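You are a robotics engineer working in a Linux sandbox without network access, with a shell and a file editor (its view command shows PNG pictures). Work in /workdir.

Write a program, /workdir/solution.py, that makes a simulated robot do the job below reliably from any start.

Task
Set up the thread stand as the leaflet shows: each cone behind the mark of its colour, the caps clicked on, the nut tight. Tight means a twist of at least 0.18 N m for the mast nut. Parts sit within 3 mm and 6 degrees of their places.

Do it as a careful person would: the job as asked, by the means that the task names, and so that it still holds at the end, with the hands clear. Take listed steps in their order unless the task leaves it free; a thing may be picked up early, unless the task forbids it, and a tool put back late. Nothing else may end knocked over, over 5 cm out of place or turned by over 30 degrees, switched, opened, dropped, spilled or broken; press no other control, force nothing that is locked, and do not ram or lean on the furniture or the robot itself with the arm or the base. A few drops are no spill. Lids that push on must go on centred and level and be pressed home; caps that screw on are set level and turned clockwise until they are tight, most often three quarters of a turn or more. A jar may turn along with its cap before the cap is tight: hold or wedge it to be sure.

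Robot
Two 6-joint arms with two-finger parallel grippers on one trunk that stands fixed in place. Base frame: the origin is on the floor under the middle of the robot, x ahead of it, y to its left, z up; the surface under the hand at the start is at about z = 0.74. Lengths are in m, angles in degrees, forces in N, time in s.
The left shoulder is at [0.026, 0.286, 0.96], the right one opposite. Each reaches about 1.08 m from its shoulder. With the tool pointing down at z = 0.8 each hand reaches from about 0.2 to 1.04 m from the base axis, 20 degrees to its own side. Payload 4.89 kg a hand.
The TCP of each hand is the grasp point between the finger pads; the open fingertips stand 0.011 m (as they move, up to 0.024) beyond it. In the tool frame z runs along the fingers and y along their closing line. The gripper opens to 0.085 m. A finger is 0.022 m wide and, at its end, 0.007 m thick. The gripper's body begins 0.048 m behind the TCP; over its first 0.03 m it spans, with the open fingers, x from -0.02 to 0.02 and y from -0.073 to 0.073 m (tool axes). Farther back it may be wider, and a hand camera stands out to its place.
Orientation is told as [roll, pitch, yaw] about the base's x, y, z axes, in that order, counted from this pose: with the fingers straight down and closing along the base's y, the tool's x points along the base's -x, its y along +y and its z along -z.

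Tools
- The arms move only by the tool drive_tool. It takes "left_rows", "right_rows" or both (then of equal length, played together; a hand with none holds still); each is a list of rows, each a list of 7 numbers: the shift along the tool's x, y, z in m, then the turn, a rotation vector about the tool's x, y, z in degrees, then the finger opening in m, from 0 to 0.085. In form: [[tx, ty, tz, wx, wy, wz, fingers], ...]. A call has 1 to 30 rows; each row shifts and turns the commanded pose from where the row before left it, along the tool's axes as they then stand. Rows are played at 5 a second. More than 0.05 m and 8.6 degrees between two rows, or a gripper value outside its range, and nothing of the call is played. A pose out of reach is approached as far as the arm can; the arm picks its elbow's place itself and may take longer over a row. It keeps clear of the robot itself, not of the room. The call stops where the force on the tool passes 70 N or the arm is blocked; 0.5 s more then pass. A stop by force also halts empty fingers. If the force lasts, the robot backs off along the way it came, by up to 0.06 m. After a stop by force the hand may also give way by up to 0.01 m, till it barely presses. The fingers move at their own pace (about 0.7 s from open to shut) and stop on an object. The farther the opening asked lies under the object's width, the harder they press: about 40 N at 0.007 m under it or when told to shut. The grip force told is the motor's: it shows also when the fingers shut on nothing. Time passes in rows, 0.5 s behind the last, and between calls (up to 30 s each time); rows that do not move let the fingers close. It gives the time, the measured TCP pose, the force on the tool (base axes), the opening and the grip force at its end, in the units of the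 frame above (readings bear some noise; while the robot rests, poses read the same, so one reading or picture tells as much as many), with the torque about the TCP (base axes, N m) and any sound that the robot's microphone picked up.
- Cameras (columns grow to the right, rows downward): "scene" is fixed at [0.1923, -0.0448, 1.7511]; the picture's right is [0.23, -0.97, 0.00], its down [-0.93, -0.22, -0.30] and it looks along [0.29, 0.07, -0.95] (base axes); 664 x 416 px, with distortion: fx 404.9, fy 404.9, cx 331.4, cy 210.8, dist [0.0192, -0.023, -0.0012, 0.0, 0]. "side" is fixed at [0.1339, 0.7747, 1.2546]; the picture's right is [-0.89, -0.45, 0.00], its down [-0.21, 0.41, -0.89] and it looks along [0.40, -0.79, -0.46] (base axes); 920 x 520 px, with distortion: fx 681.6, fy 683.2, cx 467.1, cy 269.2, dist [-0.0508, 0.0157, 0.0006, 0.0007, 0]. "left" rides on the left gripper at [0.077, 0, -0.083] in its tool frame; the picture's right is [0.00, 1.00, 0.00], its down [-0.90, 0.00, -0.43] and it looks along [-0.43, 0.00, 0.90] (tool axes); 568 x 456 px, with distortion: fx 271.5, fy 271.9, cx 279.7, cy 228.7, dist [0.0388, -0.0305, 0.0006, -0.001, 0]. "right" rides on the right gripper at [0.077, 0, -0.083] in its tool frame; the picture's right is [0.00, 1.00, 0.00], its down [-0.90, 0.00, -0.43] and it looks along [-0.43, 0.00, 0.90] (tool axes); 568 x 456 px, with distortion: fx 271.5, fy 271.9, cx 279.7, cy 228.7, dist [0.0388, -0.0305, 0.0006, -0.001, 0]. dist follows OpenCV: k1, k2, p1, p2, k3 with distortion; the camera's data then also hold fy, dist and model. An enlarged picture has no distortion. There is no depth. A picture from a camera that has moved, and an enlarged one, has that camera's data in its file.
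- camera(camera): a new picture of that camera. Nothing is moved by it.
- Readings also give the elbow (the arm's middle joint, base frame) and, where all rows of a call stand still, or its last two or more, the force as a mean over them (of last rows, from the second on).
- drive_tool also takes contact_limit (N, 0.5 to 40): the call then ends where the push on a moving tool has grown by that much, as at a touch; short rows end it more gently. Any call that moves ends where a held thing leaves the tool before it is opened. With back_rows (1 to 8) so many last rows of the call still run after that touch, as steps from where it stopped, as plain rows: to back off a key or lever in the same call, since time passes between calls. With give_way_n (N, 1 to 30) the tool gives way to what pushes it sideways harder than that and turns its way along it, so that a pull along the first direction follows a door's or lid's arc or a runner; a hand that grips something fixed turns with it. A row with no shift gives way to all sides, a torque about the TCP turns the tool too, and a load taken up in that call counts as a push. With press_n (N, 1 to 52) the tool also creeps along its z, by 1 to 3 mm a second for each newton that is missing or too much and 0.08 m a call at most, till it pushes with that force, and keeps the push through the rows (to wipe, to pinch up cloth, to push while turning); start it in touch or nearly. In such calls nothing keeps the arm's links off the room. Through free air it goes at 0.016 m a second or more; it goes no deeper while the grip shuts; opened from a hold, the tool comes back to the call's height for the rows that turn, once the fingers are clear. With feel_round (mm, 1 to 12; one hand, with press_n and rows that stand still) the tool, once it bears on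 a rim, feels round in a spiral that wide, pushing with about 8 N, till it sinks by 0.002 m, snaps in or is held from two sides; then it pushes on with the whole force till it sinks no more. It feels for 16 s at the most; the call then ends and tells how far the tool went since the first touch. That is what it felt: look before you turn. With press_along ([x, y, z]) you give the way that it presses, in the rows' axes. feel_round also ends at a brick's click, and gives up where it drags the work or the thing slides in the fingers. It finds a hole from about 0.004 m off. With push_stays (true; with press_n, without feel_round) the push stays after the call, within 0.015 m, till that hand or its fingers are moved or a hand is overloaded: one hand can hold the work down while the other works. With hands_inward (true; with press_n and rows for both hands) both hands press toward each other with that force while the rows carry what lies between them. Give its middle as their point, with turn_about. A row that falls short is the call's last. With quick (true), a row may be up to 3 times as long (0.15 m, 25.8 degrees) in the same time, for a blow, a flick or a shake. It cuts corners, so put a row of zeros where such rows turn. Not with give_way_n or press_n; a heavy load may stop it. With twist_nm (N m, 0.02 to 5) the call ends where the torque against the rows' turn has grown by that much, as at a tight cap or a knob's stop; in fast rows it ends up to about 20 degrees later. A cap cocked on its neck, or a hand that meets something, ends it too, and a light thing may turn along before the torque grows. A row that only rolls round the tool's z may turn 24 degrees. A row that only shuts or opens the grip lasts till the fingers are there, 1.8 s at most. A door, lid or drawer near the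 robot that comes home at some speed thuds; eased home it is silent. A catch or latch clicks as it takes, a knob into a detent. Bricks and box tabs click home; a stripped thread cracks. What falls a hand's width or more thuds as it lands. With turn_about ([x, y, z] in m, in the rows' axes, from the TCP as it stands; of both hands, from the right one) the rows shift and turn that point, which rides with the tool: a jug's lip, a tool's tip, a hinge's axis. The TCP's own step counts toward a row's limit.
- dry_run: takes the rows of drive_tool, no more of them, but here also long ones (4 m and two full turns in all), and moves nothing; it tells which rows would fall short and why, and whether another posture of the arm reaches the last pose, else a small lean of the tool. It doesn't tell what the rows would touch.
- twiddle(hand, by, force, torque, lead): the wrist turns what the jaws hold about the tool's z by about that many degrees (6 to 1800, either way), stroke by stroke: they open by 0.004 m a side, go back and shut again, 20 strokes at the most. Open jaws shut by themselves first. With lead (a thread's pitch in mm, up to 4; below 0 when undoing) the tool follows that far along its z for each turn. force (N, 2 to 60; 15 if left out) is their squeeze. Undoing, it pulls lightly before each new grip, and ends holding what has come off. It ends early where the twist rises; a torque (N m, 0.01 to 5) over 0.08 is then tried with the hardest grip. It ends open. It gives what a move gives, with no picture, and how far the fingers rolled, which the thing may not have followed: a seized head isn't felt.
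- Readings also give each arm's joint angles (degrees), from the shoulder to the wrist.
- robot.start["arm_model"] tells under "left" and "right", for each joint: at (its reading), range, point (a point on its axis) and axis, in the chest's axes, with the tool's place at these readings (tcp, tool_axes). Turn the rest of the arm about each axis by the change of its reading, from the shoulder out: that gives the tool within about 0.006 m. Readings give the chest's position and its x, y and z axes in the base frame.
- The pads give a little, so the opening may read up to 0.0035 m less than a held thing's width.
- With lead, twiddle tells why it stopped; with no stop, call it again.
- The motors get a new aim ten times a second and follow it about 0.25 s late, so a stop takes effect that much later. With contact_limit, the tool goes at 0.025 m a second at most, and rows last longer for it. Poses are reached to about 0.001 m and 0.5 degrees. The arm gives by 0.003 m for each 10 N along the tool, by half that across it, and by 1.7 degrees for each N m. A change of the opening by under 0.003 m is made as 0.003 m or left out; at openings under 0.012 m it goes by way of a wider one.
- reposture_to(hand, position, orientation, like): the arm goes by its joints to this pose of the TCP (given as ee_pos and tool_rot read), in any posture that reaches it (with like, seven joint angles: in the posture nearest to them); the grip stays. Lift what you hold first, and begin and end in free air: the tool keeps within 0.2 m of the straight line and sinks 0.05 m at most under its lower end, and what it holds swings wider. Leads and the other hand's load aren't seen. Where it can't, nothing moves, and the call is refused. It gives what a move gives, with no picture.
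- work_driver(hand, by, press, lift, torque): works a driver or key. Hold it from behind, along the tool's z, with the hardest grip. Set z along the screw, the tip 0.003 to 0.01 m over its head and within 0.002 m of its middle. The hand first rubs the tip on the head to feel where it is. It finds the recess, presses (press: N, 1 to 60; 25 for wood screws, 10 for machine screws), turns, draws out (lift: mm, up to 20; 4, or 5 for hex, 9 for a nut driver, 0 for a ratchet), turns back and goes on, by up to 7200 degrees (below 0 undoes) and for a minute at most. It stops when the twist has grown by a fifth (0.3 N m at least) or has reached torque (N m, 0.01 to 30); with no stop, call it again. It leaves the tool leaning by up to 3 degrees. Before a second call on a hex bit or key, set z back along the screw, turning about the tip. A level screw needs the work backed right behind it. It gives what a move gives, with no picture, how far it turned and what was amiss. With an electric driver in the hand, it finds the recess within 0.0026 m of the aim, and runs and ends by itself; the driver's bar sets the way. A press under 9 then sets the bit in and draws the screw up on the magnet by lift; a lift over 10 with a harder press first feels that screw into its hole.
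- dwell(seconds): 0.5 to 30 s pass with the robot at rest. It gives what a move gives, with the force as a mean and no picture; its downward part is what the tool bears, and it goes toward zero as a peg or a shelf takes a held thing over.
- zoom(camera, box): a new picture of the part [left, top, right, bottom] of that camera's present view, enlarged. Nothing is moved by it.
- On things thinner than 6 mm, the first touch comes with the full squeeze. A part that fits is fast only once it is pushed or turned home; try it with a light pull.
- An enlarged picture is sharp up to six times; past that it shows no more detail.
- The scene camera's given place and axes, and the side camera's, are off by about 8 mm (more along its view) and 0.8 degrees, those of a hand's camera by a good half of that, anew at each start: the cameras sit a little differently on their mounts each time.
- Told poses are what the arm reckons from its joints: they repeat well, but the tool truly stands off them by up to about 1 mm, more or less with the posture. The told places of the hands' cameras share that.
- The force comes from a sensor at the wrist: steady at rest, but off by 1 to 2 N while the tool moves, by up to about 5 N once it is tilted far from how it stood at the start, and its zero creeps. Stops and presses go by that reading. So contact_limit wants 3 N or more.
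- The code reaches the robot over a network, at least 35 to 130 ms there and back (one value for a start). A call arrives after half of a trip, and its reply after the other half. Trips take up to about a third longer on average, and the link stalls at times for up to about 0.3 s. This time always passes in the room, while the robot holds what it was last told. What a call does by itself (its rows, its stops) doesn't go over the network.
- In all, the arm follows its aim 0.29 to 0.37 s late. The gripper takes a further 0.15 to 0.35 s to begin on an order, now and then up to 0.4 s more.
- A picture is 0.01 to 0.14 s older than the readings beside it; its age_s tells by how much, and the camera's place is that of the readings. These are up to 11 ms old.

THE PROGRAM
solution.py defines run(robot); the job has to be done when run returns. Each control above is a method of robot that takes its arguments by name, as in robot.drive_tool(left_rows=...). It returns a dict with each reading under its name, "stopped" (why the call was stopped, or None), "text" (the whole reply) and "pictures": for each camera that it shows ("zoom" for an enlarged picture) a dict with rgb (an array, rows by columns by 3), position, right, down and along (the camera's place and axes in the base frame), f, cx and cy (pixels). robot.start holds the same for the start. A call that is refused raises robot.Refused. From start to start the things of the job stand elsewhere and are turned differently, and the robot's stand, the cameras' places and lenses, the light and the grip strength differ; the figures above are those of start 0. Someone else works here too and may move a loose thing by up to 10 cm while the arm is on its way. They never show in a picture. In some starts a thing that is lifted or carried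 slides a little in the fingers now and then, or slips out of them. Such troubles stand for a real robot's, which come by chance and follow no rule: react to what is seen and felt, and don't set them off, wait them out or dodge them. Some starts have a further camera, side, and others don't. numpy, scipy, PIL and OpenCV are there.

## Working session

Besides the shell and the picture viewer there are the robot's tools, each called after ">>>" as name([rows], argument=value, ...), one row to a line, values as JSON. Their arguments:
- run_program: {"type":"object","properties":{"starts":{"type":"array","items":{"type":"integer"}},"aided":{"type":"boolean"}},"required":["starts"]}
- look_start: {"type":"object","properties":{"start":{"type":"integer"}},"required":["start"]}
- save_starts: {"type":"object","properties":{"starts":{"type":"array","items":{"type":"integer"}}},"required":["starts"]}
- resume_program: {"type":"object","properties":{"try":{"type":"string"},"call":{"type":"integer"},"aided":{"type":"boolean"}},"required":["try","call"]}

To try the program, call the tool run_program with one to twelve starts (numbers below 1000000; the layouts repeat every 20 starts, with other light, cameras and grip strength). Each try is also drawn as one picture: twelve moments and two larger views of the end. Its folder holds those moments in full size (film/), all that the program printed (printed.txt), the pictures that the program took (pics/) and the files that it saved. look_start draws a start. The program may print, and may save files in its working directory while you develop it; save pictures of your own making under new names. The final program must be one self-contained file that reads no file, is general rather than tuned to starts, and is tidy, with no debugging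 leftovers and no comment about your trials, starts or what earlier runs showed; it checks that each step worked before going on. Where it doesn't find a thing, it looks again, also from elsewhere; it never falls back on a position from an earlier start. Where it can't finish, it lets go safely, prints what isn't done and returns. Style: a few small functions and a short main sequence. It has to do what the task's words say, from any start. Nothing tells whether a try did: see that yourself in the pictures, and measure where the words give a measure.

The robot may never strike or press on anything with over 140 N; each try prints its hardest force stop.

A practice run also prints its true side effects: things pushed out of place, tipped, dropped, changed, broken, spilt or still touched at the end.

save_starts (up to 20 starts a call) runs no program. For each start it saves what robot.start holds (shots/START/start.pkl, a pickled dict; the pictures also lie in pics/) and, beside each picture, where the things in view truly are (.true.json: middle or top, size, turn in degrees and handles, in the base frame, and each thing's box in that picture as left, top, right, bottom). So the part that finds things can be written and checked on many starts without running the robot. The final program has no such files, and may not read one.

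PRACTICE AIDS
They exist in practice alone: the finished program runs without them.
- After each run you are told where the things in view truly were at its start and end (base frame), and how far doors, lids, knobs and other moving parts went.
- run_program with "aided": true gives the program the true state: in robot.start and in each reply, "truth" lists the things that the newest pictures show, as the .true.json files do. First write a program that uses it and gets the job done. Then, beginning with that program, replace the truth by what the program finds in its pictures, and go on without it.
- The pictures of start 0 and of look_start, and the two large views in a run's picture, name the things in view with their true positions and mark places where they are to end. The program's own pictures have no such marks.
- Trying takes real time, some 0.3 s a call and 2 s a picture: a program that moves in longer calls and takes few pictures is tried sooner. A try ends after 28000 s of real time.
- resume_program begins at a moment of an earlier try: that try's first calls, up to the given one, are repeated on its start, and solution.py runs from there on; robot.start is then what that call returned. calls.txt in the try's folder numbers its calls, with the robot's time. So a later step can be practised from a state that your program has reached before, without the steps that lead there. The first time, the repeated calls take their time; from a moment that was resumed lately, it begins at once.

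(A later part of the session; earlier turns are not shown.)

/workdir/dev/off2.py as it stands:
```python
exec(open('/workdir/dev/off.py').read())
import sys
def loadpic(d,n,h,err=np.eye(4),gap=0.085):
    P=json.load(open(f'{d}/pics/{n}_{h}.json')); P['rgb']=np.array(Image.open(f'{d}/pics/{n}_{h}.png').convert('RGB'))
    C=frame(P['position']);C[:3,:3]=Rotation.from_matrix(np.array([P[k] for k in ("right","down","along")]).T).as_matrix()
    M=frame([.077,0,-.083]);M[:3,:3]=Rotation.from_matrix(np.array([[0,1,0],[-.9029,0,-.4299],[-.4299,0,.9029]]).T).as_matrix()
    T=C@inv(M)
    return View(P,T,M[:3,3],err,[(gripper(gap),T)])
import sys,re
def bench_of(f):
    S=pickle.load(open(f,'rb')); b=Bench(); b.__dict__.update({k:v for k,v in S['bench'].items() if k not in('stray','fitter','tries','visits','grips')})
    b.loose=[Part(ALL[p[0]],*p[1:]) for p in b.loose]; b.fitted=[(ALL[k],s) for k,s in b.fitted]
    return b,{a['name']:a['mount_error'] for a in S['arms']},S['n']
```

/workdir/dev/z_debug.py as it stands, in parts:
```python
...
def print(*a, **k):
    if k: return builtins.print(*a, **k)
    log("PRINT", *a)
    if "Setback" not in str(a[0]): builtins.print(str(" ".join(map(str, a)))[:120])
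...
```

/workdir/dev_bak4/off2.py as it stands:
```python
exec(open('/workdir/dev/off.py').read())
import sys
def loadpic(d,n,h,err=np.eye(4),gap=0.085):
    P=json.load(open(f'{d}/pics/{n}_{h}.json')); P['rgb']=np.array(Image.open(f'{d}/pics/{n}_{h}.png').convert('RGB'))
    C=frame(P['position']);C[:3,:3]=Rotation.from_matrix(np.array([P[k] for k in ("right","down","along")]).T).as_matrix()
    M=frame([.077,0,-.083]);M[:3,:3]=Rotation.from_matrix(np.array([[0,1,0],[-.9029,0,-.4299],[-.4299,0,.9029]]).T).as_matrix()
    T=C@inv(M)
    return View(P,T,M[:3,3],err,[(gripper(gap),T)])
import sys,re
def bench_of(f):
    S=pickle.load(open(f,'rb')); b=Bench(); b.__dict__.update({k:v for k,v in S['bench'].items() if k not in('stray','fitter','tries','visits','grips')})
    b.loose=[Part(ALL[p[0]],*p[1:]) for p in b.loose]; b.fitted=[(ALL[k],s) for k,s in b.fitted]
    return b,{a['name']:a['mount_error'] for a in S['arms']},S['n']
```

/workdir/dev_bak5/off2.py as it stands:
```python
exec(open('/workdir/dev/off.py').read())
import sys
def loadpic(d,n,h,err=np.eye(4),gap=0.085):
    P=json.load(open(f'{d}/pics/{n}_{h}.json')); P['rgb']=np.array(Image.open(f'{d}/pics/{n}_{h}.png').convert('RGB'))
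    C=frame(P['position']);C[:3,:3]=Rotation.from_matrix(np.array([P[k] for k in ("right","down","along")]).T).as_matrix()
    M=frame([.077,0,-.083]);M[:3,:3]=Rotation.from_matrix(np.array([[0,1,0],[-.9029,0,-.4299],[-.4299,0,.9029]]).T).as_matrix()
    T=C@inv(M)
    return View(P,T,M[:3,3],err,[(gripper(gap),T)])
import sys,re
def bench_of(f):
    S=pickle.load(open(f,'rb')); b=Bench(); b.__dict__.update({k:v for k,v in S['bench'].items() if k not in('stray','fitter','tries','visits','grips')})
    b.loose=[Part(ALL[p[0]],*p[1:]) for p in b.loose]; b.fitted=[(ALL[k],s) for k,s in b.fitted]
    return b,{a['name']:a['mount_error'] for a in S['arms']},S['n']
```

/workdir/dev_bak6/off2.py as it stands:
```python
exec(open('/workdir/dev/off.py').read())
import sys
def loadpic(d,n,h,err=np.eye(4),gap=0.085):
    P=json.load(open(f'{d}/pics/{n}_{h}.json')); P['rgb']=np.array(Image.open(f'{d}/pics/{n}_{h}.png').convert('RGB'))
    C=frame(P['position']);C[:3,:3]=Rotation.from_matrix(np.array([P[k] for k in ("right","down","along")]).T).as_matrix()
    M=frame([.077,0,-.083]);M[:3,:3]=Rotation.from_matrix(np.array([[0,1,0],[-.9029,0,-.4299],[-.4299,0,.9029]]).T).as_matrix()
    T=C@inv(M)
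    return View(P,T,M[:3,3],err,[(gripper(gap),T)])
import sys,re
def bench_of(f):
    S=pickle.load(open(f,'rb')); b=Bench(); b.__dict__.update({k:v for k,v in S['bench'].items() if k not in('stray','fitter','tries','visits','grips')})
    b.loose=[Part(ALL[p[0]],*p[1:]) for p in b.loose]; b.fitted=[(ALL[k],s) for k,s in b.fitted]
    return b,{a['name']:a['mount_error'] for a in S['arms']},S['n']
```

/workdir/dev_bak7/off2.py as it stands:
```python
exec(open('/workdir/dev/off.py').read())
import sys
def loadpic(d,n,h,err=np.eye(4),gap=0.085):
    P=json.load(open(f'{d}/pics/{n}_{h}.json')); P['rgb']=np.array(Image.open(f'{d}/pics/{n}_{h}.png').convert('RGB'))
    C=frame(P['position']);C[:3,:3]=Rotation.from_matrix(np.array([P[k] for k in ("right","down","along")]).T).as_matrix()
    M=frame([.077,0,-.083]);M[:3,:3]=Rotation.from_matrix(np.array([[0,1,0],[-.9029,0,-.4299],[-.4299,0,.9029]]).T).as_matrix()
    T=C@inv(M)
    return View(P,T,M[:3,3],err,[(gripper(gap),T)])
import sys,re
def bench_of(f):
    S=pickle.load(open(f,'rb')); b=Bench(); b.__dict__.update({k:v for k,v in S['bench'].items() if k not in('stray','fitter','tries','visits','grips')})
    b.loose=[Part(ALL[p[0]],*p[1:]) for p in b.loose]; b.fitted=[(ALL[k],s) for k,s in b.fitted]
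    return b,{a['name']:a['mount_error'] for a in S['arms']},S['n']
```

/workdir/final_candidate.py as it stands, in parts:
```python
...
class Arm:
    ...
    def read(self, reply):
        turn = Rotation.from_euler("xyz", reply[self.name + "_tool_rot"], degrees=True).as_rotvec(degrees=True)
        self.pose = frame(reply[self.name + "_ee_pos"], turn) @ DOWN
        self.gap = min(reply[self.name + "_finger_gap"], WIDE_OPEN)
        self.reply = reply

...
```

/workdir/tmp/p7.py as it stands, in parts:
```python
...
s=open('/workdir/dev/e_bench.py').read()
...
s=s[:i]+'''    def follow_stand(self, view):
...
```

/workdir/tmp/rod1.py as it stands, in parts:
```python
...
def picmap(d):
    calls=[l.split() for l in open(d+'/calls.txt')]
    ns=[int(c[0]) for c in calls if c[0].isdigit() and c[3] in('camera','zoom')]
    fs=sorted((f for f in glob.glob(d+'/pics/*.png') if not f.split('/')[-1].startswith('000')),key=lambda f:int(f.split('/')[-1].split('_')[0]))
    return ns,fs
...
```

>>> run_program(starts=[184,186,187,188,189,191,192,193,195,197,199,180])

```text
start 184: the program ran to its end; ended at 806 s after 518 calls; force stops 0; side effects: none; picture: runs/046_start184/film.png
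truly, at the start (base frame, m): thread stand base middle [0.561, 0.061, 0.801], turned -92.0 degrees; cone cushion middle [0.451, 0.156, 0.744], turned 104.0 degrees; cone holder middle [0.789, 0.424, 0.758], turned -30.0 degrees; thread cone middle [0.667, 0.296, 0.782], turned -90.0 degrees; cone cushion middle [0.712, 0.21, 0.744], turned -164.0 degrees; cone holder middle [0.861, 0.309, 0.758], turned 88.0 degrees; thread cone middle [0.486, 0.271, 0.782], turned -85.0 degrees; cone cushion middle [0.461, -0.03, 0.744], turned -12.0 degrees; cone holder middle [0.659, 0.121, 0.758], turned 123.0 degrees; thread cone middle [0.659, 0.38, 0.782], turned -90.0 degrees; cone cushion middle [0.434, -0.314, 0.744], turned 137.0 degrees; cone holder middle [0.385, 0.461, 0.758], turned 54.0 degrees; thread cone middle [0.589, 0.301, 0.782], turned -1.0 degrees; mast foot middle [0.609, -0.153, 0.795], turned -90.0 degrees; mast rod middle [0.609, -0.213, 0.802], turned -90.0 degrees; thread guide bar middle [0.369, -0.071, 0.745], turned 87.0 degrees
truly, at the end (base frame, m): thread stand base middle [0.562, 0.061, 0.801], turned -92.0 degrees; cone cushion middle [0.574, 0.183, 0.758], turned 13.0 degrees; cone holder middle [0.574, 0.182, 0.781], turned -117.0 degrees; thread cone middle [0.574, 0.183, 0.805], turned 178.0 degrees; cone cushion middle [0.565, -0.061, 0.758], turned -63.0 degrees; cone holder middle [0.568, 0.008, 0.781], turned 106.0 degrees; thread cone middle [0.572, 0.113, 0.805], turned -177.0 degrees; cone cushion middle [0.568, 0.008, 0.758], turned 72.0 degrees; cone holder middle [0.566, -0.061, 0.781], turned -133.0 degrees; thread cone middle [0.568, 0.009, 0.805], turned -2.0 degrees; cone cushion middle [0.571, 0.112, 0.758], turned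 40.0 degrees; cone holder middle [0.571, 0.112, 0.781], turned -36.0 degrees; thread cone middle [0.565, -0.062, 0.805], turned 87.0 degrees; mast foot middle [0.57, 0.061, 0.805], turned -94.0 degrees; mast rod middle [0.569, 0.061, 0.892], turned 85.0 degrees; thread guide bar middle [0.569, 0.061, 0.933], turned -91.0 degrees
The thread stand is set up.

start 186: the program ran to its end; ended at 885 s after 590 calls; force stops 0; side effects: none; picture: runs/046_start186/film.png
truly, at the start (base frame, m): thread stand base middle [0.465, -0.073, 0.801], turned -87.0 degrees; cone cushion middle [0.598, -0.005, 0.744], turned 142.0 degrees; cone holder middle [0.756, 0.241, 0.758], turned 179.0 degrees; thread cone middle [0.624, 0.104, 0.782], turned -113.0 degrees; cone cushion middle [0.365, 0.161, 0.744], turned 86.0 degrees; cone holder middle [0.568, 0.305, 0.758], turned 119.0 degrees; thread cone middle [0.44, 0.14, 0.782], turned -97.0 degrees; cone cushion middle [0.304, -0.447, 0.744], turned -17.0 degrees; cone holder middle [0.299, 0.273, 0.758], turned 63.0 degrees; thread cone middle [0.593, 0.21, 0.782], turned -82.0 degrees; cone cushion middle [0.592, -0.18, 0.744], turned 7.0 degrees; cone holder middle [0.414, 0.238, 0.758], turned 147.0 degrees; thread cone middle [0.491, 0.222, 0.782], turned -81.0 degrees; mast foot middle [0.507, -0.325, 0.795], turned -82.0 degrees; mast rod middle [0.516, -0.385, 0.802], turned -82.0 degrees; thread guide bar middle [0.314, -0.065, 0.745], turned -91.0 degrees
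truly, at the end (base frame, m): thread stand base middle [0.465, -0.073, 0.801], turned -87.0 degrees; cone cushion middle [0.476, -0.124, 0.758], turned -118.0 degrees; cone holder middle [0.476, -0.124, 0.781], turned -152.0 degrees; thread cone middle [0.466, 0.048, 0.805], turned 165.0 degrees; cone cushion middle [0.465, 0.05, 0.758], turned -4.0 degrees; cone holder middle [0.47, -0.02, 0.781], turned 47.0 degrees; thread cone middle [0.47, -0.02, 0.805], turned -168.0 degrees; cone cushion middle [0.48, -0.194, 0.758], turned -24.0 degrees; cone holder middle [0.48, -0.194, 0.781], turned 161.0 degrees; thread cone middle [0.476, -0.124, 0.805], turned 14.0 degrees; cone cushion middle [0.47, -0.02, 0.758], turned -72.0 degrees; cone holder middle [0.466, 0.049, 0.781], turned 72.0 degrees; thread cone middle [0.48, -0.193, 0.805], turned 16.0 degrees; mast foot middle [0.473, -0.072, 0.805], turned -88.0 degrees; mast rod middle [0.473, -0.072, 0.892], turned -88.0 degrees; thread guide bar middle [0.473, -0.072, 0.933], turned 95.0 degrees
The thread stand is set up.

start 187: the program ran to its end; ended at 1265 s after 727 calls; force stops 0; side effects: none; picture: runs/046_start187/film.png
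truly, at the start (base frame, m): thread stand base middle [0.582, -0.058, 0.801], turned -90.0 degrees; cone cushion middle [0.45, -0.077, 0.744], turned 4.0 degrees; cone holder middle [0.542, 0.401, 0.758], turned 129.0 degrees; thread cone middle [0.694, 0.13, 0.782], turned -107.0 degrees; cone cushion middle [0.707, -0.067, 0.744], turned -60.0 degrees; cone holder middle [0.43, 0.031, 0.758], turned 21.0 degrees; thread cone middle [0.599, 0.164, 0.782], turned -117.0 degrees; cone cushion middle [0.386, -0.382, 0.744], turned 108.0 degrees; cone holder middle [0.474, 0.156, 0.758], turned -164.0 degrees; thread cone middle [0.72, 0.272, 0.782], turned -91.0 degrees; cone cushion middle [0.46, -0.167, 0.744], turned -87.0 degrees; cone holder middle [0.44, 0.284, 0.758], turned -137.0 degrees; thread cone middle [0.593, 0.287, 0.782], turned -94.0 degrees; mast foot middle [0.615, -0.285, 0.795], turned -96.0 degrees; mast rod middle [0.609, -0.345, 0.802], turned -96.0 degrees; thread guide bar middle [0.358, -0.061, 0.745], turned -85.0 degrees
truly, at the end (base frame, m): thread stand base middle [0.582, -0.058, 0.801], turned -90.0 degrees; cone cushion middle [0.59, -0.006, 0.774], turned -91.0 degrees; cone holder middle [0.542, 0.401, 0.758], turned 129.0 degrees; thread cone middle [0.694, 0.13, 0.782], turned -107.0 degrees; cone cushion middle [0.597, -0.042, 0.777], turned -172.0 degrees; cone holder middle [0.43, 0.031, 0.758], turned 21.0 degrees; thread cone middle [0.599, 0.164, 0.782], turned -117.0 degrees; cone cushion middle [0.59, -0.11, 0.758], turned -73.0 degrees; cone holder middle [0.474, 0.156, 0.758], turned -164.0 degrees; thread cone middle [0.72, 0.272, 0.782], turned -91.0 degrees; cone cushion middle [0.589, 0.064, 0.758],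 turned -176.0 degrees; cone holder middle [0.44, 0.284, 0.758], turned -137.0 degrees; thread cone middle [0.593, 0.287, 0.782], turned -94.0 degrees; mast foot middle [0.615, -0.285, 0.795], turned -96.0 degrees; mast rod middle [0.609, -0.345, 0.802], turned -96.0 degrees; thread guide bar middle [0.358, -0.061, 0.745], turned -85.0 degrees
Setback: the cushion left the fingers
Setback: the cushion stood on its edge
Setback: no cushion where it seemed to be
Setback: no cushion where it seemed to be
Setback: the cushion left the fingers
Setback: no cushion where it seemed to be
Setback: no cushion where it seemed to be
Setback: the cushion stood on its edge
Setback: no cushion where it seemed to be
Setback: no cushion was found
Setback: no cushion was found
Setback: no cushion where it seemed to be
Setback: no cushion where it seemed to be
Setback: the cushion stood on its edge
Setback: no cushion was found
Setback: no cushion where it seemed to be
Setback: no cushion where it seemed to be
Setback: no cushion where it seemed to be
Setback: no cushion where it seemed to be
cushion not fitted; holder not fitted; holder not fitted; holder not fitted; holder not fitted; yellow cone not fitted; green cone not fitted; red cone not fitted; blue cone not fitted; cap not fitted; cap not fitted; cap not fitted; cap not fitted; mast foot not fitted; mast rod not fitted; guide bar not fitted; nut not fitted; a cushion was not seen to sit right

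start 188: the program ran to its end; ended at 876 s after 540 calls; force stops 0; side effects: none; picture: runs/046_start188/film.png
truly, at the start (base frame, m): thread stand base middle [0.61, -0.047, 0.801], turned 103.0 degrees; cone cushion middle [0.384, 0.331, 0.744], turned 98.0 degrees; cone holder middle [0.397, 0.188, 0.758], turned -15.0 degrees; thread cone middle [0.69, 0.2, 0.782], turned -94.0 degrees; cone cushion middle [0.483, 0.007, 0.744], turned -97.0 degrees; cone holder middle [0.474, 0.216, 0.758], turned 164.0 degrees; thread cone middle [0.469, 0.124, 0.782], turned -113.0 degrees; cone cushion middle [0.48, -0.075, 0.744], turned -90.0 degrees; cone holder middle [0.565, 0.315, 0.758], turned 18.0 degrees; thread cone middle [0.79, 0.207, 0.782], turned -57.0 degrees; cone cushion middle [0.427, -0.401, 0.744], turned -7.0 degrees; cone holder middle [0.636, 0.406, 0.758], turned 158.0 degrees; thread cone middle [0.591, 0.236, 0.782], turned -93.0 degrees; mast foot middle [0.603, -0.301, 0.795], turned -82.0 degrees; mast rod middle [0.612, -0.36, 0.802], turned -82.0 degrees; thread guide bar middle [0.416, -0.08, 0.745], turned 94.0 degrees
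truly, at the end (base frame, m): thread stand base middle [0.61, -0.047, 0.801], turned 103.0 degrees; cone cushion middle [0.591, 0.002, 0.758], turned 25.0 degrees; cone holder middle [0.575, 0.07, 0.781], turned -96.0 degrees; thread cone middle [0.63, -0.168, 0.805], turned 8.0 degrees; cone cushion middle [0.575, 0.07, 0.758], turned 174.0 degrees; cone holder middle [0.629, -0.168, 0.781], turned -143.0 degrees; thread cone middle [0.614, -0.101, 0.805], turned -8.0 degrees; cone cushion middle [0.614, -0.1, 0.758], turned -32.0 degrees; cone holder middle [0.591, 0.002, 0.781], turned -28.0 degrees; thread cone middle [0.591, 0.002, 0.805], turned -134.0 degrees; cone cushion middle [0.63, -0.168, 0.758], turned 84.0 degrees; cone holder middle [0.614, -0.1, 0.781], turned -99.0 degrees; thread cone middle [0.574, 0.07, 0.805], turned -170.0 degrees; mast foot middle [0.602, -0.049, 0.805], turned 101.0 degrees; mast rod middle [0.602, -0.049, 0.892], turned 102.0 degrees; thread guide bar middle [0.602, -0.049, 0.933], turned -75.0 degrees
The thread stand is set up.

start 189: the program ran to its end; ended at 900 s after 567 calls; force stops 0; side effects: none; picture: runs/046_start189/film.png
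truly, at the start (base frame, m): thread stand base middle [0.623, -0.144, 0.801], turned -82.0 degrees; cone cushion middle [0.44, 0.007, 0.744], turned -163.0 degrees; cone holder middle [0.473, -0.094, 0.758], turned -113.0 degrees; thread cone middle [0.663, 0.073, 0.782], turned -88.0 degrees; cone cushion middle [0.494, -0.25, 0.744], turned 82.0 degrees; cone holder middle [0.625, 0.254, 0.758], turned -97.0 degrees; thread cone middle [0.568, 0.099, 0.782], turned -78.0 degrees; cone cushion middle [0.345, -0.415, 0.744], turned -69.0 degrees; cone holder middle [0.517, 0.022, 0.758], turned -168.0 degrees; thread cone middle [0.702, 0.176, 0.782], turned -80.0 degrees; cone cushion middle [0.622, -0.51, 0.744], turned -96.0 degrees; cone holder middle [0.38, 0.256, 0.758], turned -74.0 degrees; thread cone middle [0.45, 0.103, 0.782], turned -83.0 degrees; mast foot middle [0.578, -0.373, 0.795], turned -92.0 degrees; mast rod middle [0.577, -0.433, 0.802], turned -92.0 degrees; thread guide bar middle [0.345, -0.211, 0.745], turned -87.0 degrees
truly, at the end (base frame, m): thread stand base middle [0.623, -0.144, 0.801], turned -82.0 degrees; cone cushion middle [0.638, -0.195, 0.758], turned -103.0 degrees; cone holder middle [0.614, -0.022, 0.781], turned 166.0 degrees; thread cone middle [0.614, -0.021, 0.805], turned -170.0 degrees; cone cushion middle [0.624, -0.092, 0.758], turned -4.0 degrees; cone holder middle [0.638, -0.195, 0.781], turned -3.0 degrees; thread cone middle [0.625, -0.091, 0.805], turned -160.0 degrees; cone cushion middle [0.647, -0.264, 0.758], turned 22.0 degrees; cone holder middle [0.624, -0.092, 0.781], turned 113.0 degrees; thread cone middle [0.638, -0.196, 0.805], turned 19.0 degrees; cone cushion middle [0.614, -0.022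, 0.758], turned -159.0 degrees; cone holder middle [0.647, -0.264, 0.781], turned -80.0 degrees; thread cone middle [0.648, -0.264, 0.805], turned 15.0 degrees; mast foot middle [0.631, -0.143, 0.805], turned 96.0 degrees; mast rod middle [0.63, -0.143, 0.892], turned 96.0 degrees; thread guide bar middle [0.63, -0.143, 0.933], turned -80.0 degrees
The thread stand is set up.

start 191: the program ran to its end; ended at 838 s after 561 calls; force stops 0; side effects: none; picture: runs/046_start191/film.png
truly, at the start (base frame, m): thread stand base middle [0.584, 0.003, 0.801], turned -89.0 degrees; cone cushion middle [0.453, -0.039, 0.744], turned -162.0 degrees; cone holder middle [0.375, 0.354, 0.758], turned -125.0 degrees; thread cone middle [0.671, 0.255, 0.782], turned -79.0 degrees; cone cushion middle [0.724, -0.128, 0.744], turned 140.0 degrees; cone holder middle [0.46, 0.335, 0.758], turned 30.0 degrees; thread cone middle [0.594, 0.26, 0.782], turned -88.0 degrees; cone cushion middle [0.693, 0.086, 0.744], turned -30.0 degrees; cone holder middle [0.454, 0.398, 0.758], turned -15.0 degrees; thread cone middle [0.725, 0.365, 0.782], turned -38.0 degrees; cone cushion middle [0.372, -0.204, 0.744], turned 162.0 degrees; cone holder middle [0.453, 0.211, 0.758], turned 36.0 degrees; thread cone middle [0.596, 0.34, 0.782], turned -95.0 degrees; mast foot middle [0.615, -0.255, 0.795], turned -83.0 degrees; mast rod middle [0.622, -0.314, 0.802], turned -83.0 degrees; thread guide bar middle [0.386, 0.105, 0.745], turned -89.0 degrees
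truly, at the end (base frame, m): thread stand base middle [0.584, 0.003, 0.801], turned -89.0 degrees; cone cushion middle [0.593, -0.119, 0.758], turned -79.0 degrees; cone holder middle [0.592, -0.049, 0.781], turned -30.0 degrees; thread cone middle [0.59, 0.127, 0.805], turned -168.0 degrees; cone cushion middle [0.591, 0.055, 0.758], turned 42.0 degrees; cone holder middle [0.593, -0.119, 0.781], turned 115.0 degrees; thread cone middle [0.591, 0.056, 0.805], turned -178.0 degrees; cone cushion middle [0.59, 0.125, 0.758], turned -75.0 degrees; cone holder middle [0.59, 0.125, 0.781], turned -109.0 degrees; thread cone middle [0.592, -0.049, 0.805], turned 53.0 degrees; cone cushion middle [0.592, -0.049, 0.758], turned -101.0 degrees; cone holder middle [0.591, 0.056, 0.781], turned -56.0 degrees; thread cone middle [0.593, -0.119, 0.805], turned -4.0 degrees; mast foot middle [0.592, 0.003, 0.805], turned -90.0 degrees; mast rod middle [0.591, 0.003, 0.892], turned -90.0 degrees; thread guide bar middle [0.591, 0.003, 0.933], turned -87.0 degrees
The thread stand is set up.

start 192: the program ran to its end; ended at 1029 s after 634 calls; force stops 0; side effects: none; picture: runs/046_start192/film.png
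truly, at the start (base frame, m): thread stand base middle [0.699, -0.034, 0.801], turned 77.0 degrees; cone cushion middle [0.561, -0.152, 0.744], turned 50.0 degrees; cone holder middle [0.675, 0.387, 0.758], turned 3.0 degrees; thread cone middle [0.741, 0.19, 0.782], turned 5.0 degrees; cone cushion middle [0.452, 0.193, 0.744], turned 46.0 degrees; cone holder middle [0.43, 0.367, 0.758], turned -112.0 degrees; thread cone middle [0.578, 0.195, 0.782], turned -68.0 degrees; cone cushion middle [0.387, -0.165, 0.744], turned -41.0 degrees; cone holder middle [0.848, 0.221, 0.758], turned -31.0 degrees; thread cone middle [0.719, 0.274, 0.782], turned -106.0 degrees; cone cushion middle [0.559, -0.44, 0.744], turned -45.0 degrees; cone holder middle [0.421, 0.098, 0.758], turned 1.0 degrees; thread cone middle [0.602, 0.3, 0.782], turned -90.0 degrees; mast foot middle [0.66, -0.26, 0.795], turned -90.0 degrees; mast rod middle [0.66, -0.32, 0.802], turned -90.0 degrees; thread guide bar middle [0.488, -0.038, 0.745], turned -88.0 degrees
truly, at the end (base frame, m): thread stand base middle [0.699, -0.034, 0.801], turned 77.0 degrees; cone cushion middle [0.68, -0.082, 0.758], turned 118.0 degrees; cone holder middle [0.704, 0.019, 0.781], turned -99.0 degrees; thread cone middle [0.663, -0.15, 0.805], turned 87.0 degrees; cone cushion middle [0.703, 0.019, 0.758], turned -59.0 degrees; cone holder middle [0.679, -0.083, 0.781], turned -35.0 degrees; thread cone middle [0.679, -0.083, 0.805], turned 3.0 degrees; cone cushion middle [0.72, 0.087, 0.758], turned -150.0 degrees; cone holder middle [0.72, 0.087, 0.781], turned -119.0 degrees; thread cone middle [0.704, 0.02, 0.805], turned 151.0 degrees; cone cushion middle [0.663, -0.15, 0.758], turned 31.0 degrees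; cone holder middle [0.663, -0.15, 0.781], turned 84.0 degrees; thread cone middle [0.72, 0.087, 0.805], turned -101.0 degrees; mast foot middle [0.692, -0.032, 0.805], turned -105.0 degrees; mast rod middle [0.691, -0.032, 0.892], turned 75.0 degrees; thread guide bar middle [0.691, -0.032, 0.933], turned 78.0 degrees
Setback: the blue cone left the fingers
Setback: the cap missed the pin
The thread stand is set up.

start 193: the program ran to its end; ended at 850 s after 530 calls; force stops 0; side effects: none; picture: runs/046_start193/film.png
truly, at the start (base frame, m): thread stand base middle [0.671, 0.012, 0.801], turned -88.0 degrees; cone cushion middle [0.571, 0.121, 0.744], turned 162.0 degrees; cone holder middle [0.565, 0.226, 0.758], turned -170.0 degrees; thread cone middle [0.767, 0.227, 0.782], turned -88.0 degrees; cone cushion middle [0.483, 0.224, 0.744], turned -39.0 degrees; cone holder middle [0.685, 0.404, 0.758], turned -153.0 degrees; thread cone middle [0.634, 0.221, 0.782], turned 164.0 degrees; cone cushion middle [0.765, -0.017, 0.744], turned -86.0 degrees; cone holder middle [0.781, 0.138, 0.758], turned 131.0 degrees; thread cone middle [0.768, 0.32, 0.782], turned -85.0 degrees; cone cushion middle [0.492, -0.203, 0.744], turned -3.0 degrees; cone holder middle [0.512, 0.358, 0.758], turned -179.0 degrees; thread cone middle [0.651, 0.333, 0.782], turned -100.0 degrees; mast foot middle [0.711, -0.195, 0.795], turned -94.0 degrees; mast rod middle [0.707, -0.255, 0.802], turned -94.0 degrees; thread guide bar middle [0.476, -0.007, 0.745], turned 106.0 degrees
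truly, at the end (base frame, m): thread stand base middle [0.671, 0.012, 0.801], turned -88.0 degrees; cone cushion middle [0.676, 0.134, 0.758], turned 80.0 degrees; cone holder middle [0.675, 0.134, 0.781], turned 104.0 degrees; thread cone middle [0.675, 0.134, 0.805], turned -176.0 degrees; cone cushion middle [0.678, 0.064, 0.758], turned -131.0 degrees; cone holder middle [0.683, -0.11, 0.781], turned -92.0 degrees; thread cone middle [0.678, 0.065, 0.805], turned 91.0 degrees; cone cushion middle [0.683, -0.11, 0.758], turned 13.0 degrees; cone holder middle [0.678, 0.064, 0.781], turned 66.0 degrees; thread cone middle [0.681, -0.041, 0.805], turned 7.0 degrees; cone cushion middle [0.681, -0.04, 0.758], turned 87.0 degrees; cone holder middle [0.681, -0.04, 0.781], turned -87.0 degrees; thread cone middle [0.683, -0.11, 0.805], turned -8.0 degrees; mast foot middle [0.679, 0.012, 0.805], turned 90.0 degrees; mast rod middle [0.679, 0.012, 0.892], turned 90.0 degrees; thread guide bar middle [0.679, 0.012, 0.933], turned 94.0 degrees
The thread stand is set up.

start 195: the program ran to its end; ended at 870 s after 534 calls; force stops 0; side effects: none; picture: runs/046_start195/film.png
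truly, at the start (base frame, m): thread stand base middle [0.577, -0.083, 0.801], turned -77.0 degrees; cone cushion middle [0.439, 0.205, 0.744], turned -156.0 degrees; cone holder middle [0.628, 0.321, 0.758], turned -149.0 degrees; thread cone middle [0.726, 0.152, 0.782], turned -88.0 degrees; cone cushion middle [0.747, 0.039, 0.744], turned 27.0 degrees; cone holder middle [0.5, 0.328, 0.758], turned -114.0 degrees; thread cone middle [0.636, 0.152, 0.782], turned -81.0 degrees; cone cushion middle [0.544, 0.165, 0.744], turned -41.0 degrees; cone holder middle [0.876, 0.231, 0.758], turned -97.0 degrees; thread cone middle [0.769, 0.232, 0.782], turned -114.0 degrees; cone cushion middle [0.718, -0.105, 0.744], turned 161.0 degrees; cone holder middle [0.428, 0.129, 0.758], turned 32.0 degrees; thread cone middle [0.646, 0.23, 0.782], turned -85.0 degrees; mast foot middle [0.66, -0.31, 0.795], turned -90.0 degrees; mast rod middle [0.66, -0.37, 0.802], turned -90.0 degrees; thread guide bar middle [0.452, -0.312, 0.745], turned 87.0 degrees
truly, at the end (base frame, m): thread stand base middle [0.577, -0.083, 0.801], turned -77.0 degrees; cone cushion middle [0.558, 0.039, 0.758], turned 93.0 degrees; cone holder middle [0.574, -0.03, 0.781], turned 170.0 degrees; thread cone middle [0.559, 0.039, 0.805], turned -166.0 degrees; cone cushion middle [0.612, -0.2, 0.758], turned 128.0 degrees; cone holder middle [0.558, 0.038, 0.781], turned 172.0 degrees; thread cone middle [0.574, -0.03, 0.805], turned 171.0 degrees; cone cushion middle [0.574, -0.03, 0.758], turned -125.0 degrees; cone holder middle [0.611, -0.2, 0.781], turned 4.0 degrees; thread cone middle [0.596, -0.132, 0.805], turned -12.0 degrees; cone cushion middle [0.596, -0.131, 0.758], turned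 -90.0 degrees; cone holder middle [0.596, -0.132, 0.781], turned 128.0 degrees; thread cone middle [0.612, -0.2, 0.805], turned 17.0 degrees; mast foot middle [0.585, -0.081, 0.805], turned 101.0 degrees; mast rod middle [0.585, -0.081, 0.892], turned 101.0 degrees; thread guide bar middle [0.585, -0.081, 0.933], turned -76.0 degrees
Setback: the cap missed the pin
The thread stand is set up.

start 197: the program ran to its end; ended at 840 s after 530 calls; force stops 0; side effects: none; picture: runs/046_start197/film.png
truly, at the start (base frame, m): thread stand base middle [0.522, -0.13, 0.801], turned -90.0 degrees; cone cushion middle [0.596, 0.239, 0.744], turned 81.0 degrees; cone holder middle [0.666, -0.078, 0.758], turned 163.0 degrees; thread cone middle [0.635, 0.112, 0.782], turned -89.0 degrees; cone cushion middle [0.423, -0.001, 0.744], turned -168.0 degrees; cone holder middle [0.608, 0.029, 0.758], turned 5.0 degrees; thread cone middle [0.53, 0.09, 0.782], turned -84.0 degrees; cone cushion middle [0.385, -0.187, 0.744], turned 66.0 degrees; cone holder middle [0.417, -0.1, 0.758], turned -34.0 degrees; thread cone middle [0.716, 0.15, 0.782], turned -79.0 degrees; cone cushion middle [0.343, -0.305, 0.744], turned -41.0 degrees; cone holder middle [0.426, 0.162, 0.758], turned 73.0 degrees; thread cone middle [0.517, 0.173, 0.782], turned -86.0 degrees; mast foot middle [0.547, -0.357, 0.795], turned -92.0 degrees; mast rod middle [0.546, -0.417, 0.802], turned -92.0 degrees; thread guide bar middle [0.335, 0.01, 0.745], turned -81.0 degrees
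truly, at the end (base frame, m): thread stand base middle [0.522, -0.13, 0.801], turned -90.0 degrees; cone cushion middle [0.53, -0.008, 0.758], turned -14.0 degrees; cone holder middle [0.53, -0.182, 0.781], turned -108.0 degrees; thread cone middle [0.531, -0.008, 0.805], turned -179.0 degrees; cone cushion middle [0.53, -0.182, 0.758], turned -71.0 degrees; cone holder middle [0.531, -0.078, 0.781], turned -129.0 degrees; thread cone middle [0.531, -0.078, 0.805], turned -175.0 degrees; cone cushion middle [0.53, -0.078, 0.758], turned -21.0 degrees; cone holder middle [0.53, -0.008, 0.781], turned -120.0 degrees; thread cone middle [0.53, -0.183, 0.805], turned 12.0 degrees; cone cushion middle [0.53, -0.253, 0.758], turned 40.0 degrees; cone holder middle [0.53, -0.252, 0.781], turned 161.0 degrees; thread cone middle [0.53, -0.253, 0.805], turned 4.0 degrees; mast foot middle [0.53, -0.13, 0.805], turned 88.0 degrees; mast rod middle [0.53, -0.13, 0.892], turned 88.0 degrees; thread guide bar middle [0.53, -0.13, 0.933], turned -89.0 degrees
The thread stand is set up.

start 199: the program ran to its end; ended at 872 s after 550 calls; force stops 0; side effects: none; picture: runs/046_start199/film.png
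truly, at the start (base frame, m): thread stand base middle [0.475, -0.039, 0.801], turned -95.0 degrees; cone cushion middle [0.313, 0.277, 0.744], turned 14.0 degrees; cone holder middle [0.28, 0.155, 0.758], turned -131.0 degrees; thread cone middle [0.603, 0.201, 0.782], turned 134.0 degrees; cone cushion middle [0.367, 0.102, 0.744], turned -90.0 degrees; cone holder middle [0.62, 0.39, 0.758], turned -68.0 degrees; thread cone middle [0.446, 0.182, 0.782], turned -76.0 degrees; cone cushion middle [0.591, -0.064, 0.744], turned -83.0 degrees; cone holder middle [0.352, 0.352, 0.758], turned 60.0 degrees; thread cone middle [0.586, 0.291, 0.782], turned -90.0 degrees; cone cushion middle [0.451, -0.453, 0.744], turned -173.0 degrees; cone holder middle [0.616, 0.047, 0.758], turned 2.0 degrees; thread cone middle [0.485, 0.297, 0.782], turned -89.0 degrees; mast foot middle [0.495, -0.279, 0.795], turned -82.0 degrees; mast rod middle [0.503, -0.339, 0.802], turned -82.0 degrees; thread guide bar middle [0.267, -0.089, 0.745], turned -87.0 degrees
truly, at the end (base frame, m): thread stand base middle [0.475, -0.039, 0.801], turned -95.0 degrees; cone cushion middle [0.472, -0.161, 0.758], turned 102.0 degrees; cone holder middle [0.473, -0.161, 0.781], turned -45.0 degrees; thread cone middle [0.494, 0.082, 0.805], turned 39.0 degrees; cone cushion middle [0.494, 0.083, 0.758], turned 174.0 degrees; cone holder middle [0.494, 0.082, 0.781], turned -161.0 degrees; thread cone middle [0.489, 0.013, 0.805], turned -171.0 degrees; cone cushion middle [0.488, 0.012, 0.758], turned -174.0 degrees; cone holder middle [0.479, -0.092, 0.781], turned 151.0 degrees; thread cone middle [0.479, -0.092, 0.805], turned -6.0 degrees; cone cushion middle [0.479, -0.091, 0.758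], turned -83.0 degrees; cone holder middle [0.488, 0.013, 0.781], turned -93.0 degrees; thread cone middle [0.473, -0.162, 0.805], turned -4.0 degrees; mast foot middle [0.483, -0.039, 0.805], turned -96.0 degrees; mast rod middle [0.483, -0.039, 0.892], turned -97.0 degrees; thread guide bar middle [0.483, -0.039, 0.933], turned -93.0 degrees
The thread stand is set up.

start 180: the program ran to its end; ended at 852 s after 546 calls; force stops 0; side effects: none; picture: runs/046_start180/film.png
truly, at the start (base frame, m): thread stand base middle [0.608, -0.043, 0.801], turned -88.0 degrees; cone cushion middle [0.439, 0.239, 0.744], turned -77.0 degrees; cone holder middle [0.432, -0.094, 0.758], turned 77.0 degrees; thread cone middle [0.718, 0.184, 0.782], turned 179.0 degrees; cone cushion middle [0.42, -0.277, 0.744], turned -156.0 degrees; cone holder middle [0.65, 0.431, 0.758], turned -27.0 degrees; thread cone middle [0.631, 0.182, 0.782], turned -88.0 degrees; cone cushion middle [0.506, 0.142, 0.744], turned 145.0 degrees; cone holder middle [0.549, 0.336, 0.758], turned -59.0 degrees; thread cone middle [0.839, 0.259, 0.782], turned -104.0 degrees; cone cushion middle [0.49, 0.055, 0.744], turned 93.0 degrees; cone holder middle [0.54, 0.241, 0.758], turned 50.0 degrees; thread cone middle [0.636, 0.28, 0.782], turned -71.0 degrees; mast foot middle [0.659, -0.25, 0.795], turned -86.0 degrees; mast rod middle [0.663, -0.31, 0.802], turned -86.0 degrees; thread guide bar middle [0.71, -0.068, 0.745], turned 99.0 degrees
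truly, at the end (base frame, m): thread stand base middle [0.608, -0.043, 0.801], turned -88.0 degrees; cone cushion middle [0.615, 0.009, 0.758], turned -160.0 degrees; cone holder middle [0.618, -0.095, 0.781], turned 162.0 degrees; thread cone middle [0.614, 0.08, 0.805], turned 90.0 degrees; cone cushion middle [0.618, -0.095, 0.758], turned -68.0 degrees; cone holder middle [0.615, 0.009, 0.781], turned -111.0 degrees; thread cone middle [0.615, 0.01, 0.805], turned -176.0 degrees; cone cushion middle [0.613, 0.079, 0.758], turned 48.0 degrees; cone holder middle [0.613, 0.08, 0.781], turned -154.0 degrees; thread cone middle [0.618, -0.096, 0.805], turned -13.0 degrees; cone cushion middle [0.62, -0.164, 0.758], turned -172.0 degrees; cone holder middle [0.62, -0.165, 0.781], turned 140.0 degrees; thread cone middle [0.619, -0.165, 0.805], turned 20.0 degrees; mast foot middle [0.616, -0.043, 0.805], turned -89.0 degrees; mast rod middle [0.617, -0.043, 0.892], turned -90.0 degrees; thread guide bar middle [0.617, -0.043, 0.933], turned 93.0 degrees
The thread stand is set up.
```

View /workdir/runs/046_start187/film.png

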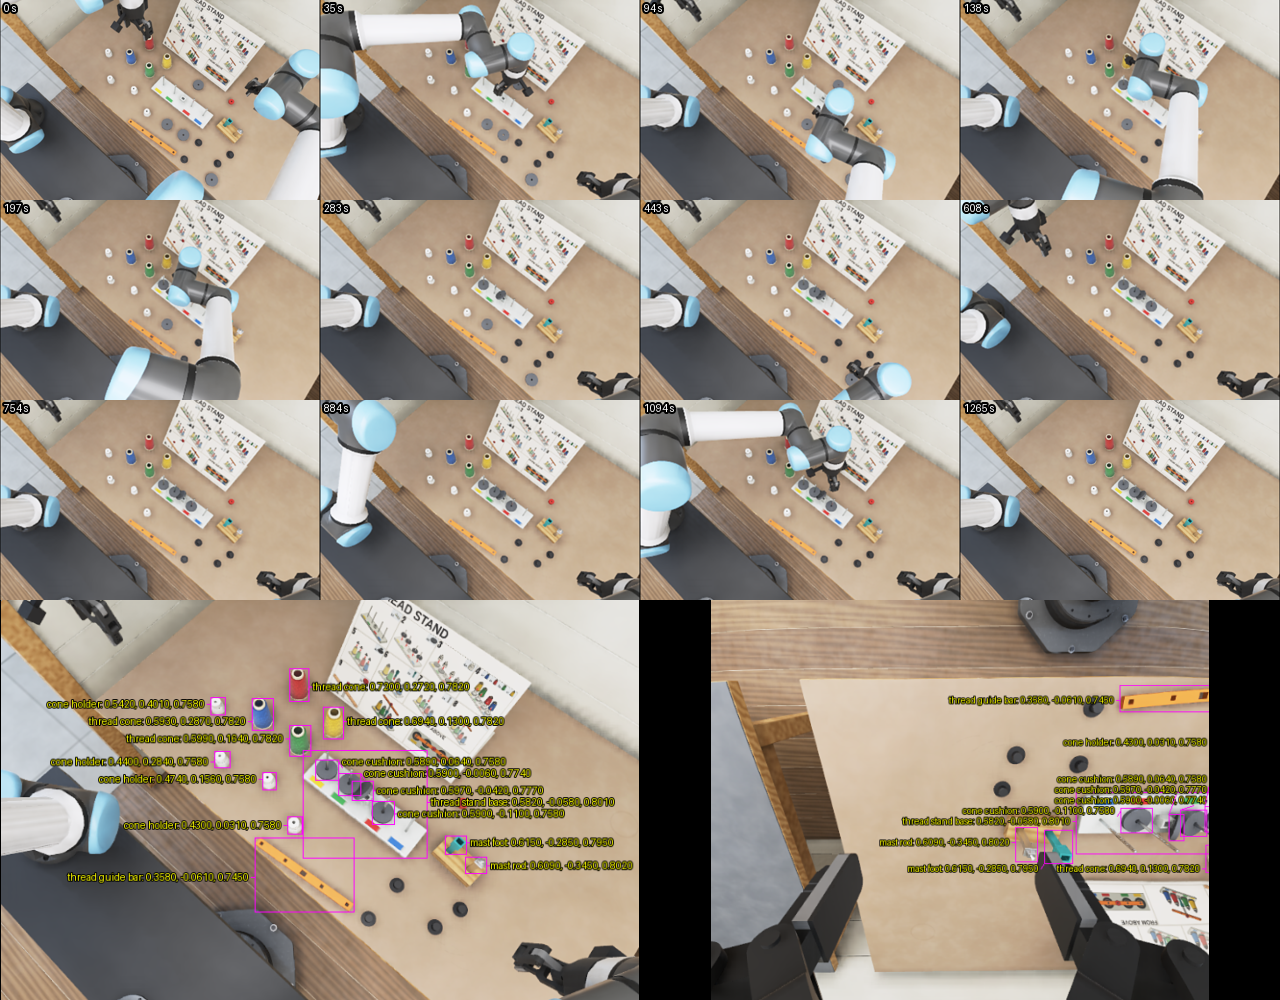

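```bash
cd /workdir; ls runs/046_start187; sed -n 50,64p runs/046_start187/calls.txt | cut -c1-100
```

```text
calls.txt
film
film.png
pics
printed.txt
solution.py
50 93.8 s camera
51 94.7 s zoom
52 95.2 s dry_run
53 97.9 s drive_tool
54 98.0 s zoom
55 99.4 s drive_tool
56 101.0 s drive_tool
57 103.2 s drive_tool
58 108.1 s drive_tool
59 108.2 s camera
60 108.4 s zoom
61 108.8 s zoom
62 110.3 s drive_tool
63 111.7 s drive_tool
64 115.2 s drive_tool
```

```bash
cd /workdir; cat > tmp/g6.py <<'E'
exec(open('/workdir/tmp/rod1.py').read().split("def rodviews")[0])
d='/workdir/runs/046_start187'; ns,fs=picmap(d)
calls=[l.split() for l in open(d+'/calls.txt')]
T={int(c[0]):float(c[1]) for c in calls if c[0].isdigit()}
Z=[(n,f) for n,f in zip(ns,fs) if 'zoom' in f and 62<n<330]
print([(n,T[n]) for n,f in Z])
sh=Image.new('RGB',(1500,1000))
from PIL import ImageDraw
for i,(n,f) in enumerate(Z[:24]):
    im=Image.open(f).convert('RGB'); im.thumbnail((250,250)); ImageDraw.Draw(im).text((3,3),str(n),fill=(255,0,0)); sh.paste(im,(250*(i%6),250*(i//6)))
sh.save('/workdir/tmp/s.png')
E
python3 tmp/g6.py
```

```text
[(67, 118.4), (70, 123.7), (73, 127.3), (108, 191.3), (142, 253.8), (173, 309.1), (176, 313.1), (182, 323.2), (183, 323.4), (189, 333.2), (191, 335.7), (193, 339.2), (222, 391.3), (253, 444.4), (256, 448.5), (292, 513.0), (295, 517.0), (301, 527.3), (302, 527.6), (308, 537.1), (311, 542.7)]
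```

View /workdir/tmp/s.png

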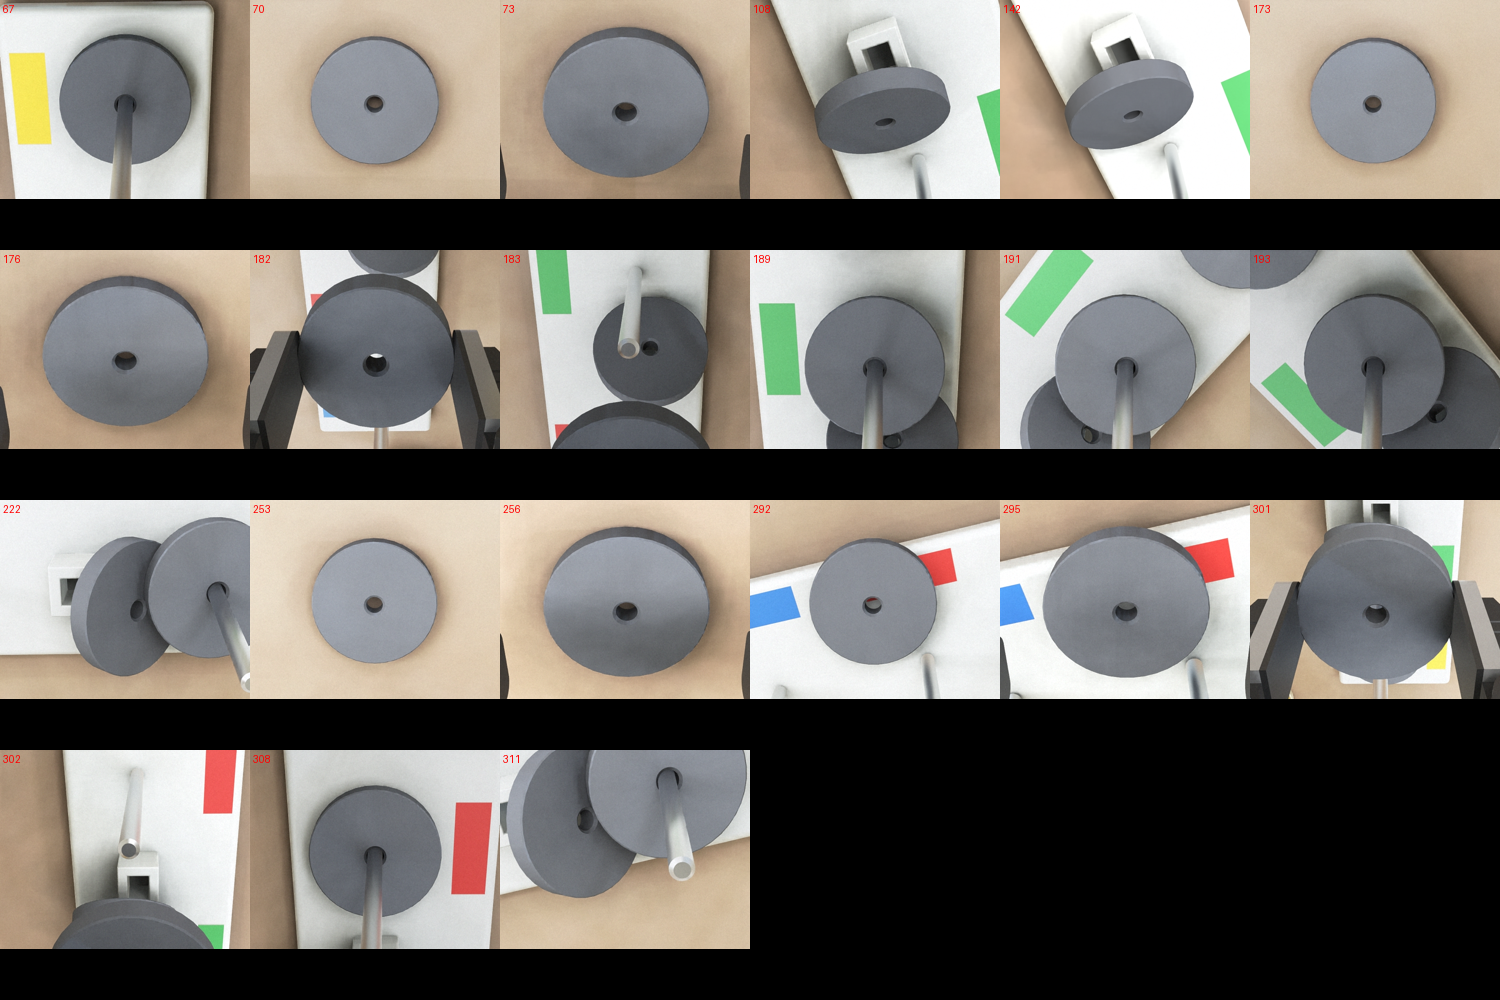

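```bash
cd /workdir; cmp solution.py final_candidate.py && echo same; ls runs | tail -14; ls runs/046_start192; wc -l dev/*.py
```

```text
same
044_start159
045_start145
046_start180
046_start184
046_start186
046_start187
046_start188
046_start189
046_start191
046_start192
046_start193
046_start195
046_start197
046_start199
calls.txt
film
film.png
pics
printed.txt
solution.py
   196 dev/a_geom.py
   115 dev/b_parts.py
   470 dev/c_vision.py
   166 dev/d_arm.py
    31 dev/e1.py
    26 dev/e10.py
    34 dev/e2.py
    20 dev/e3.py
    15 dev/e4.py
    42 dev/e5.py
    23 dev/e6.py
    24 dev/e7.py
    13 dev/e8.py
    21 dev/e9.py
   245 dev/e_bench.py
   593 dev/f_job.py
    46 dev/lib0.py
    27 dev/off.py
    13 dev/off2.py
    43 dev/v0.py
   132 dev/z_debug.py
  2295 total
```

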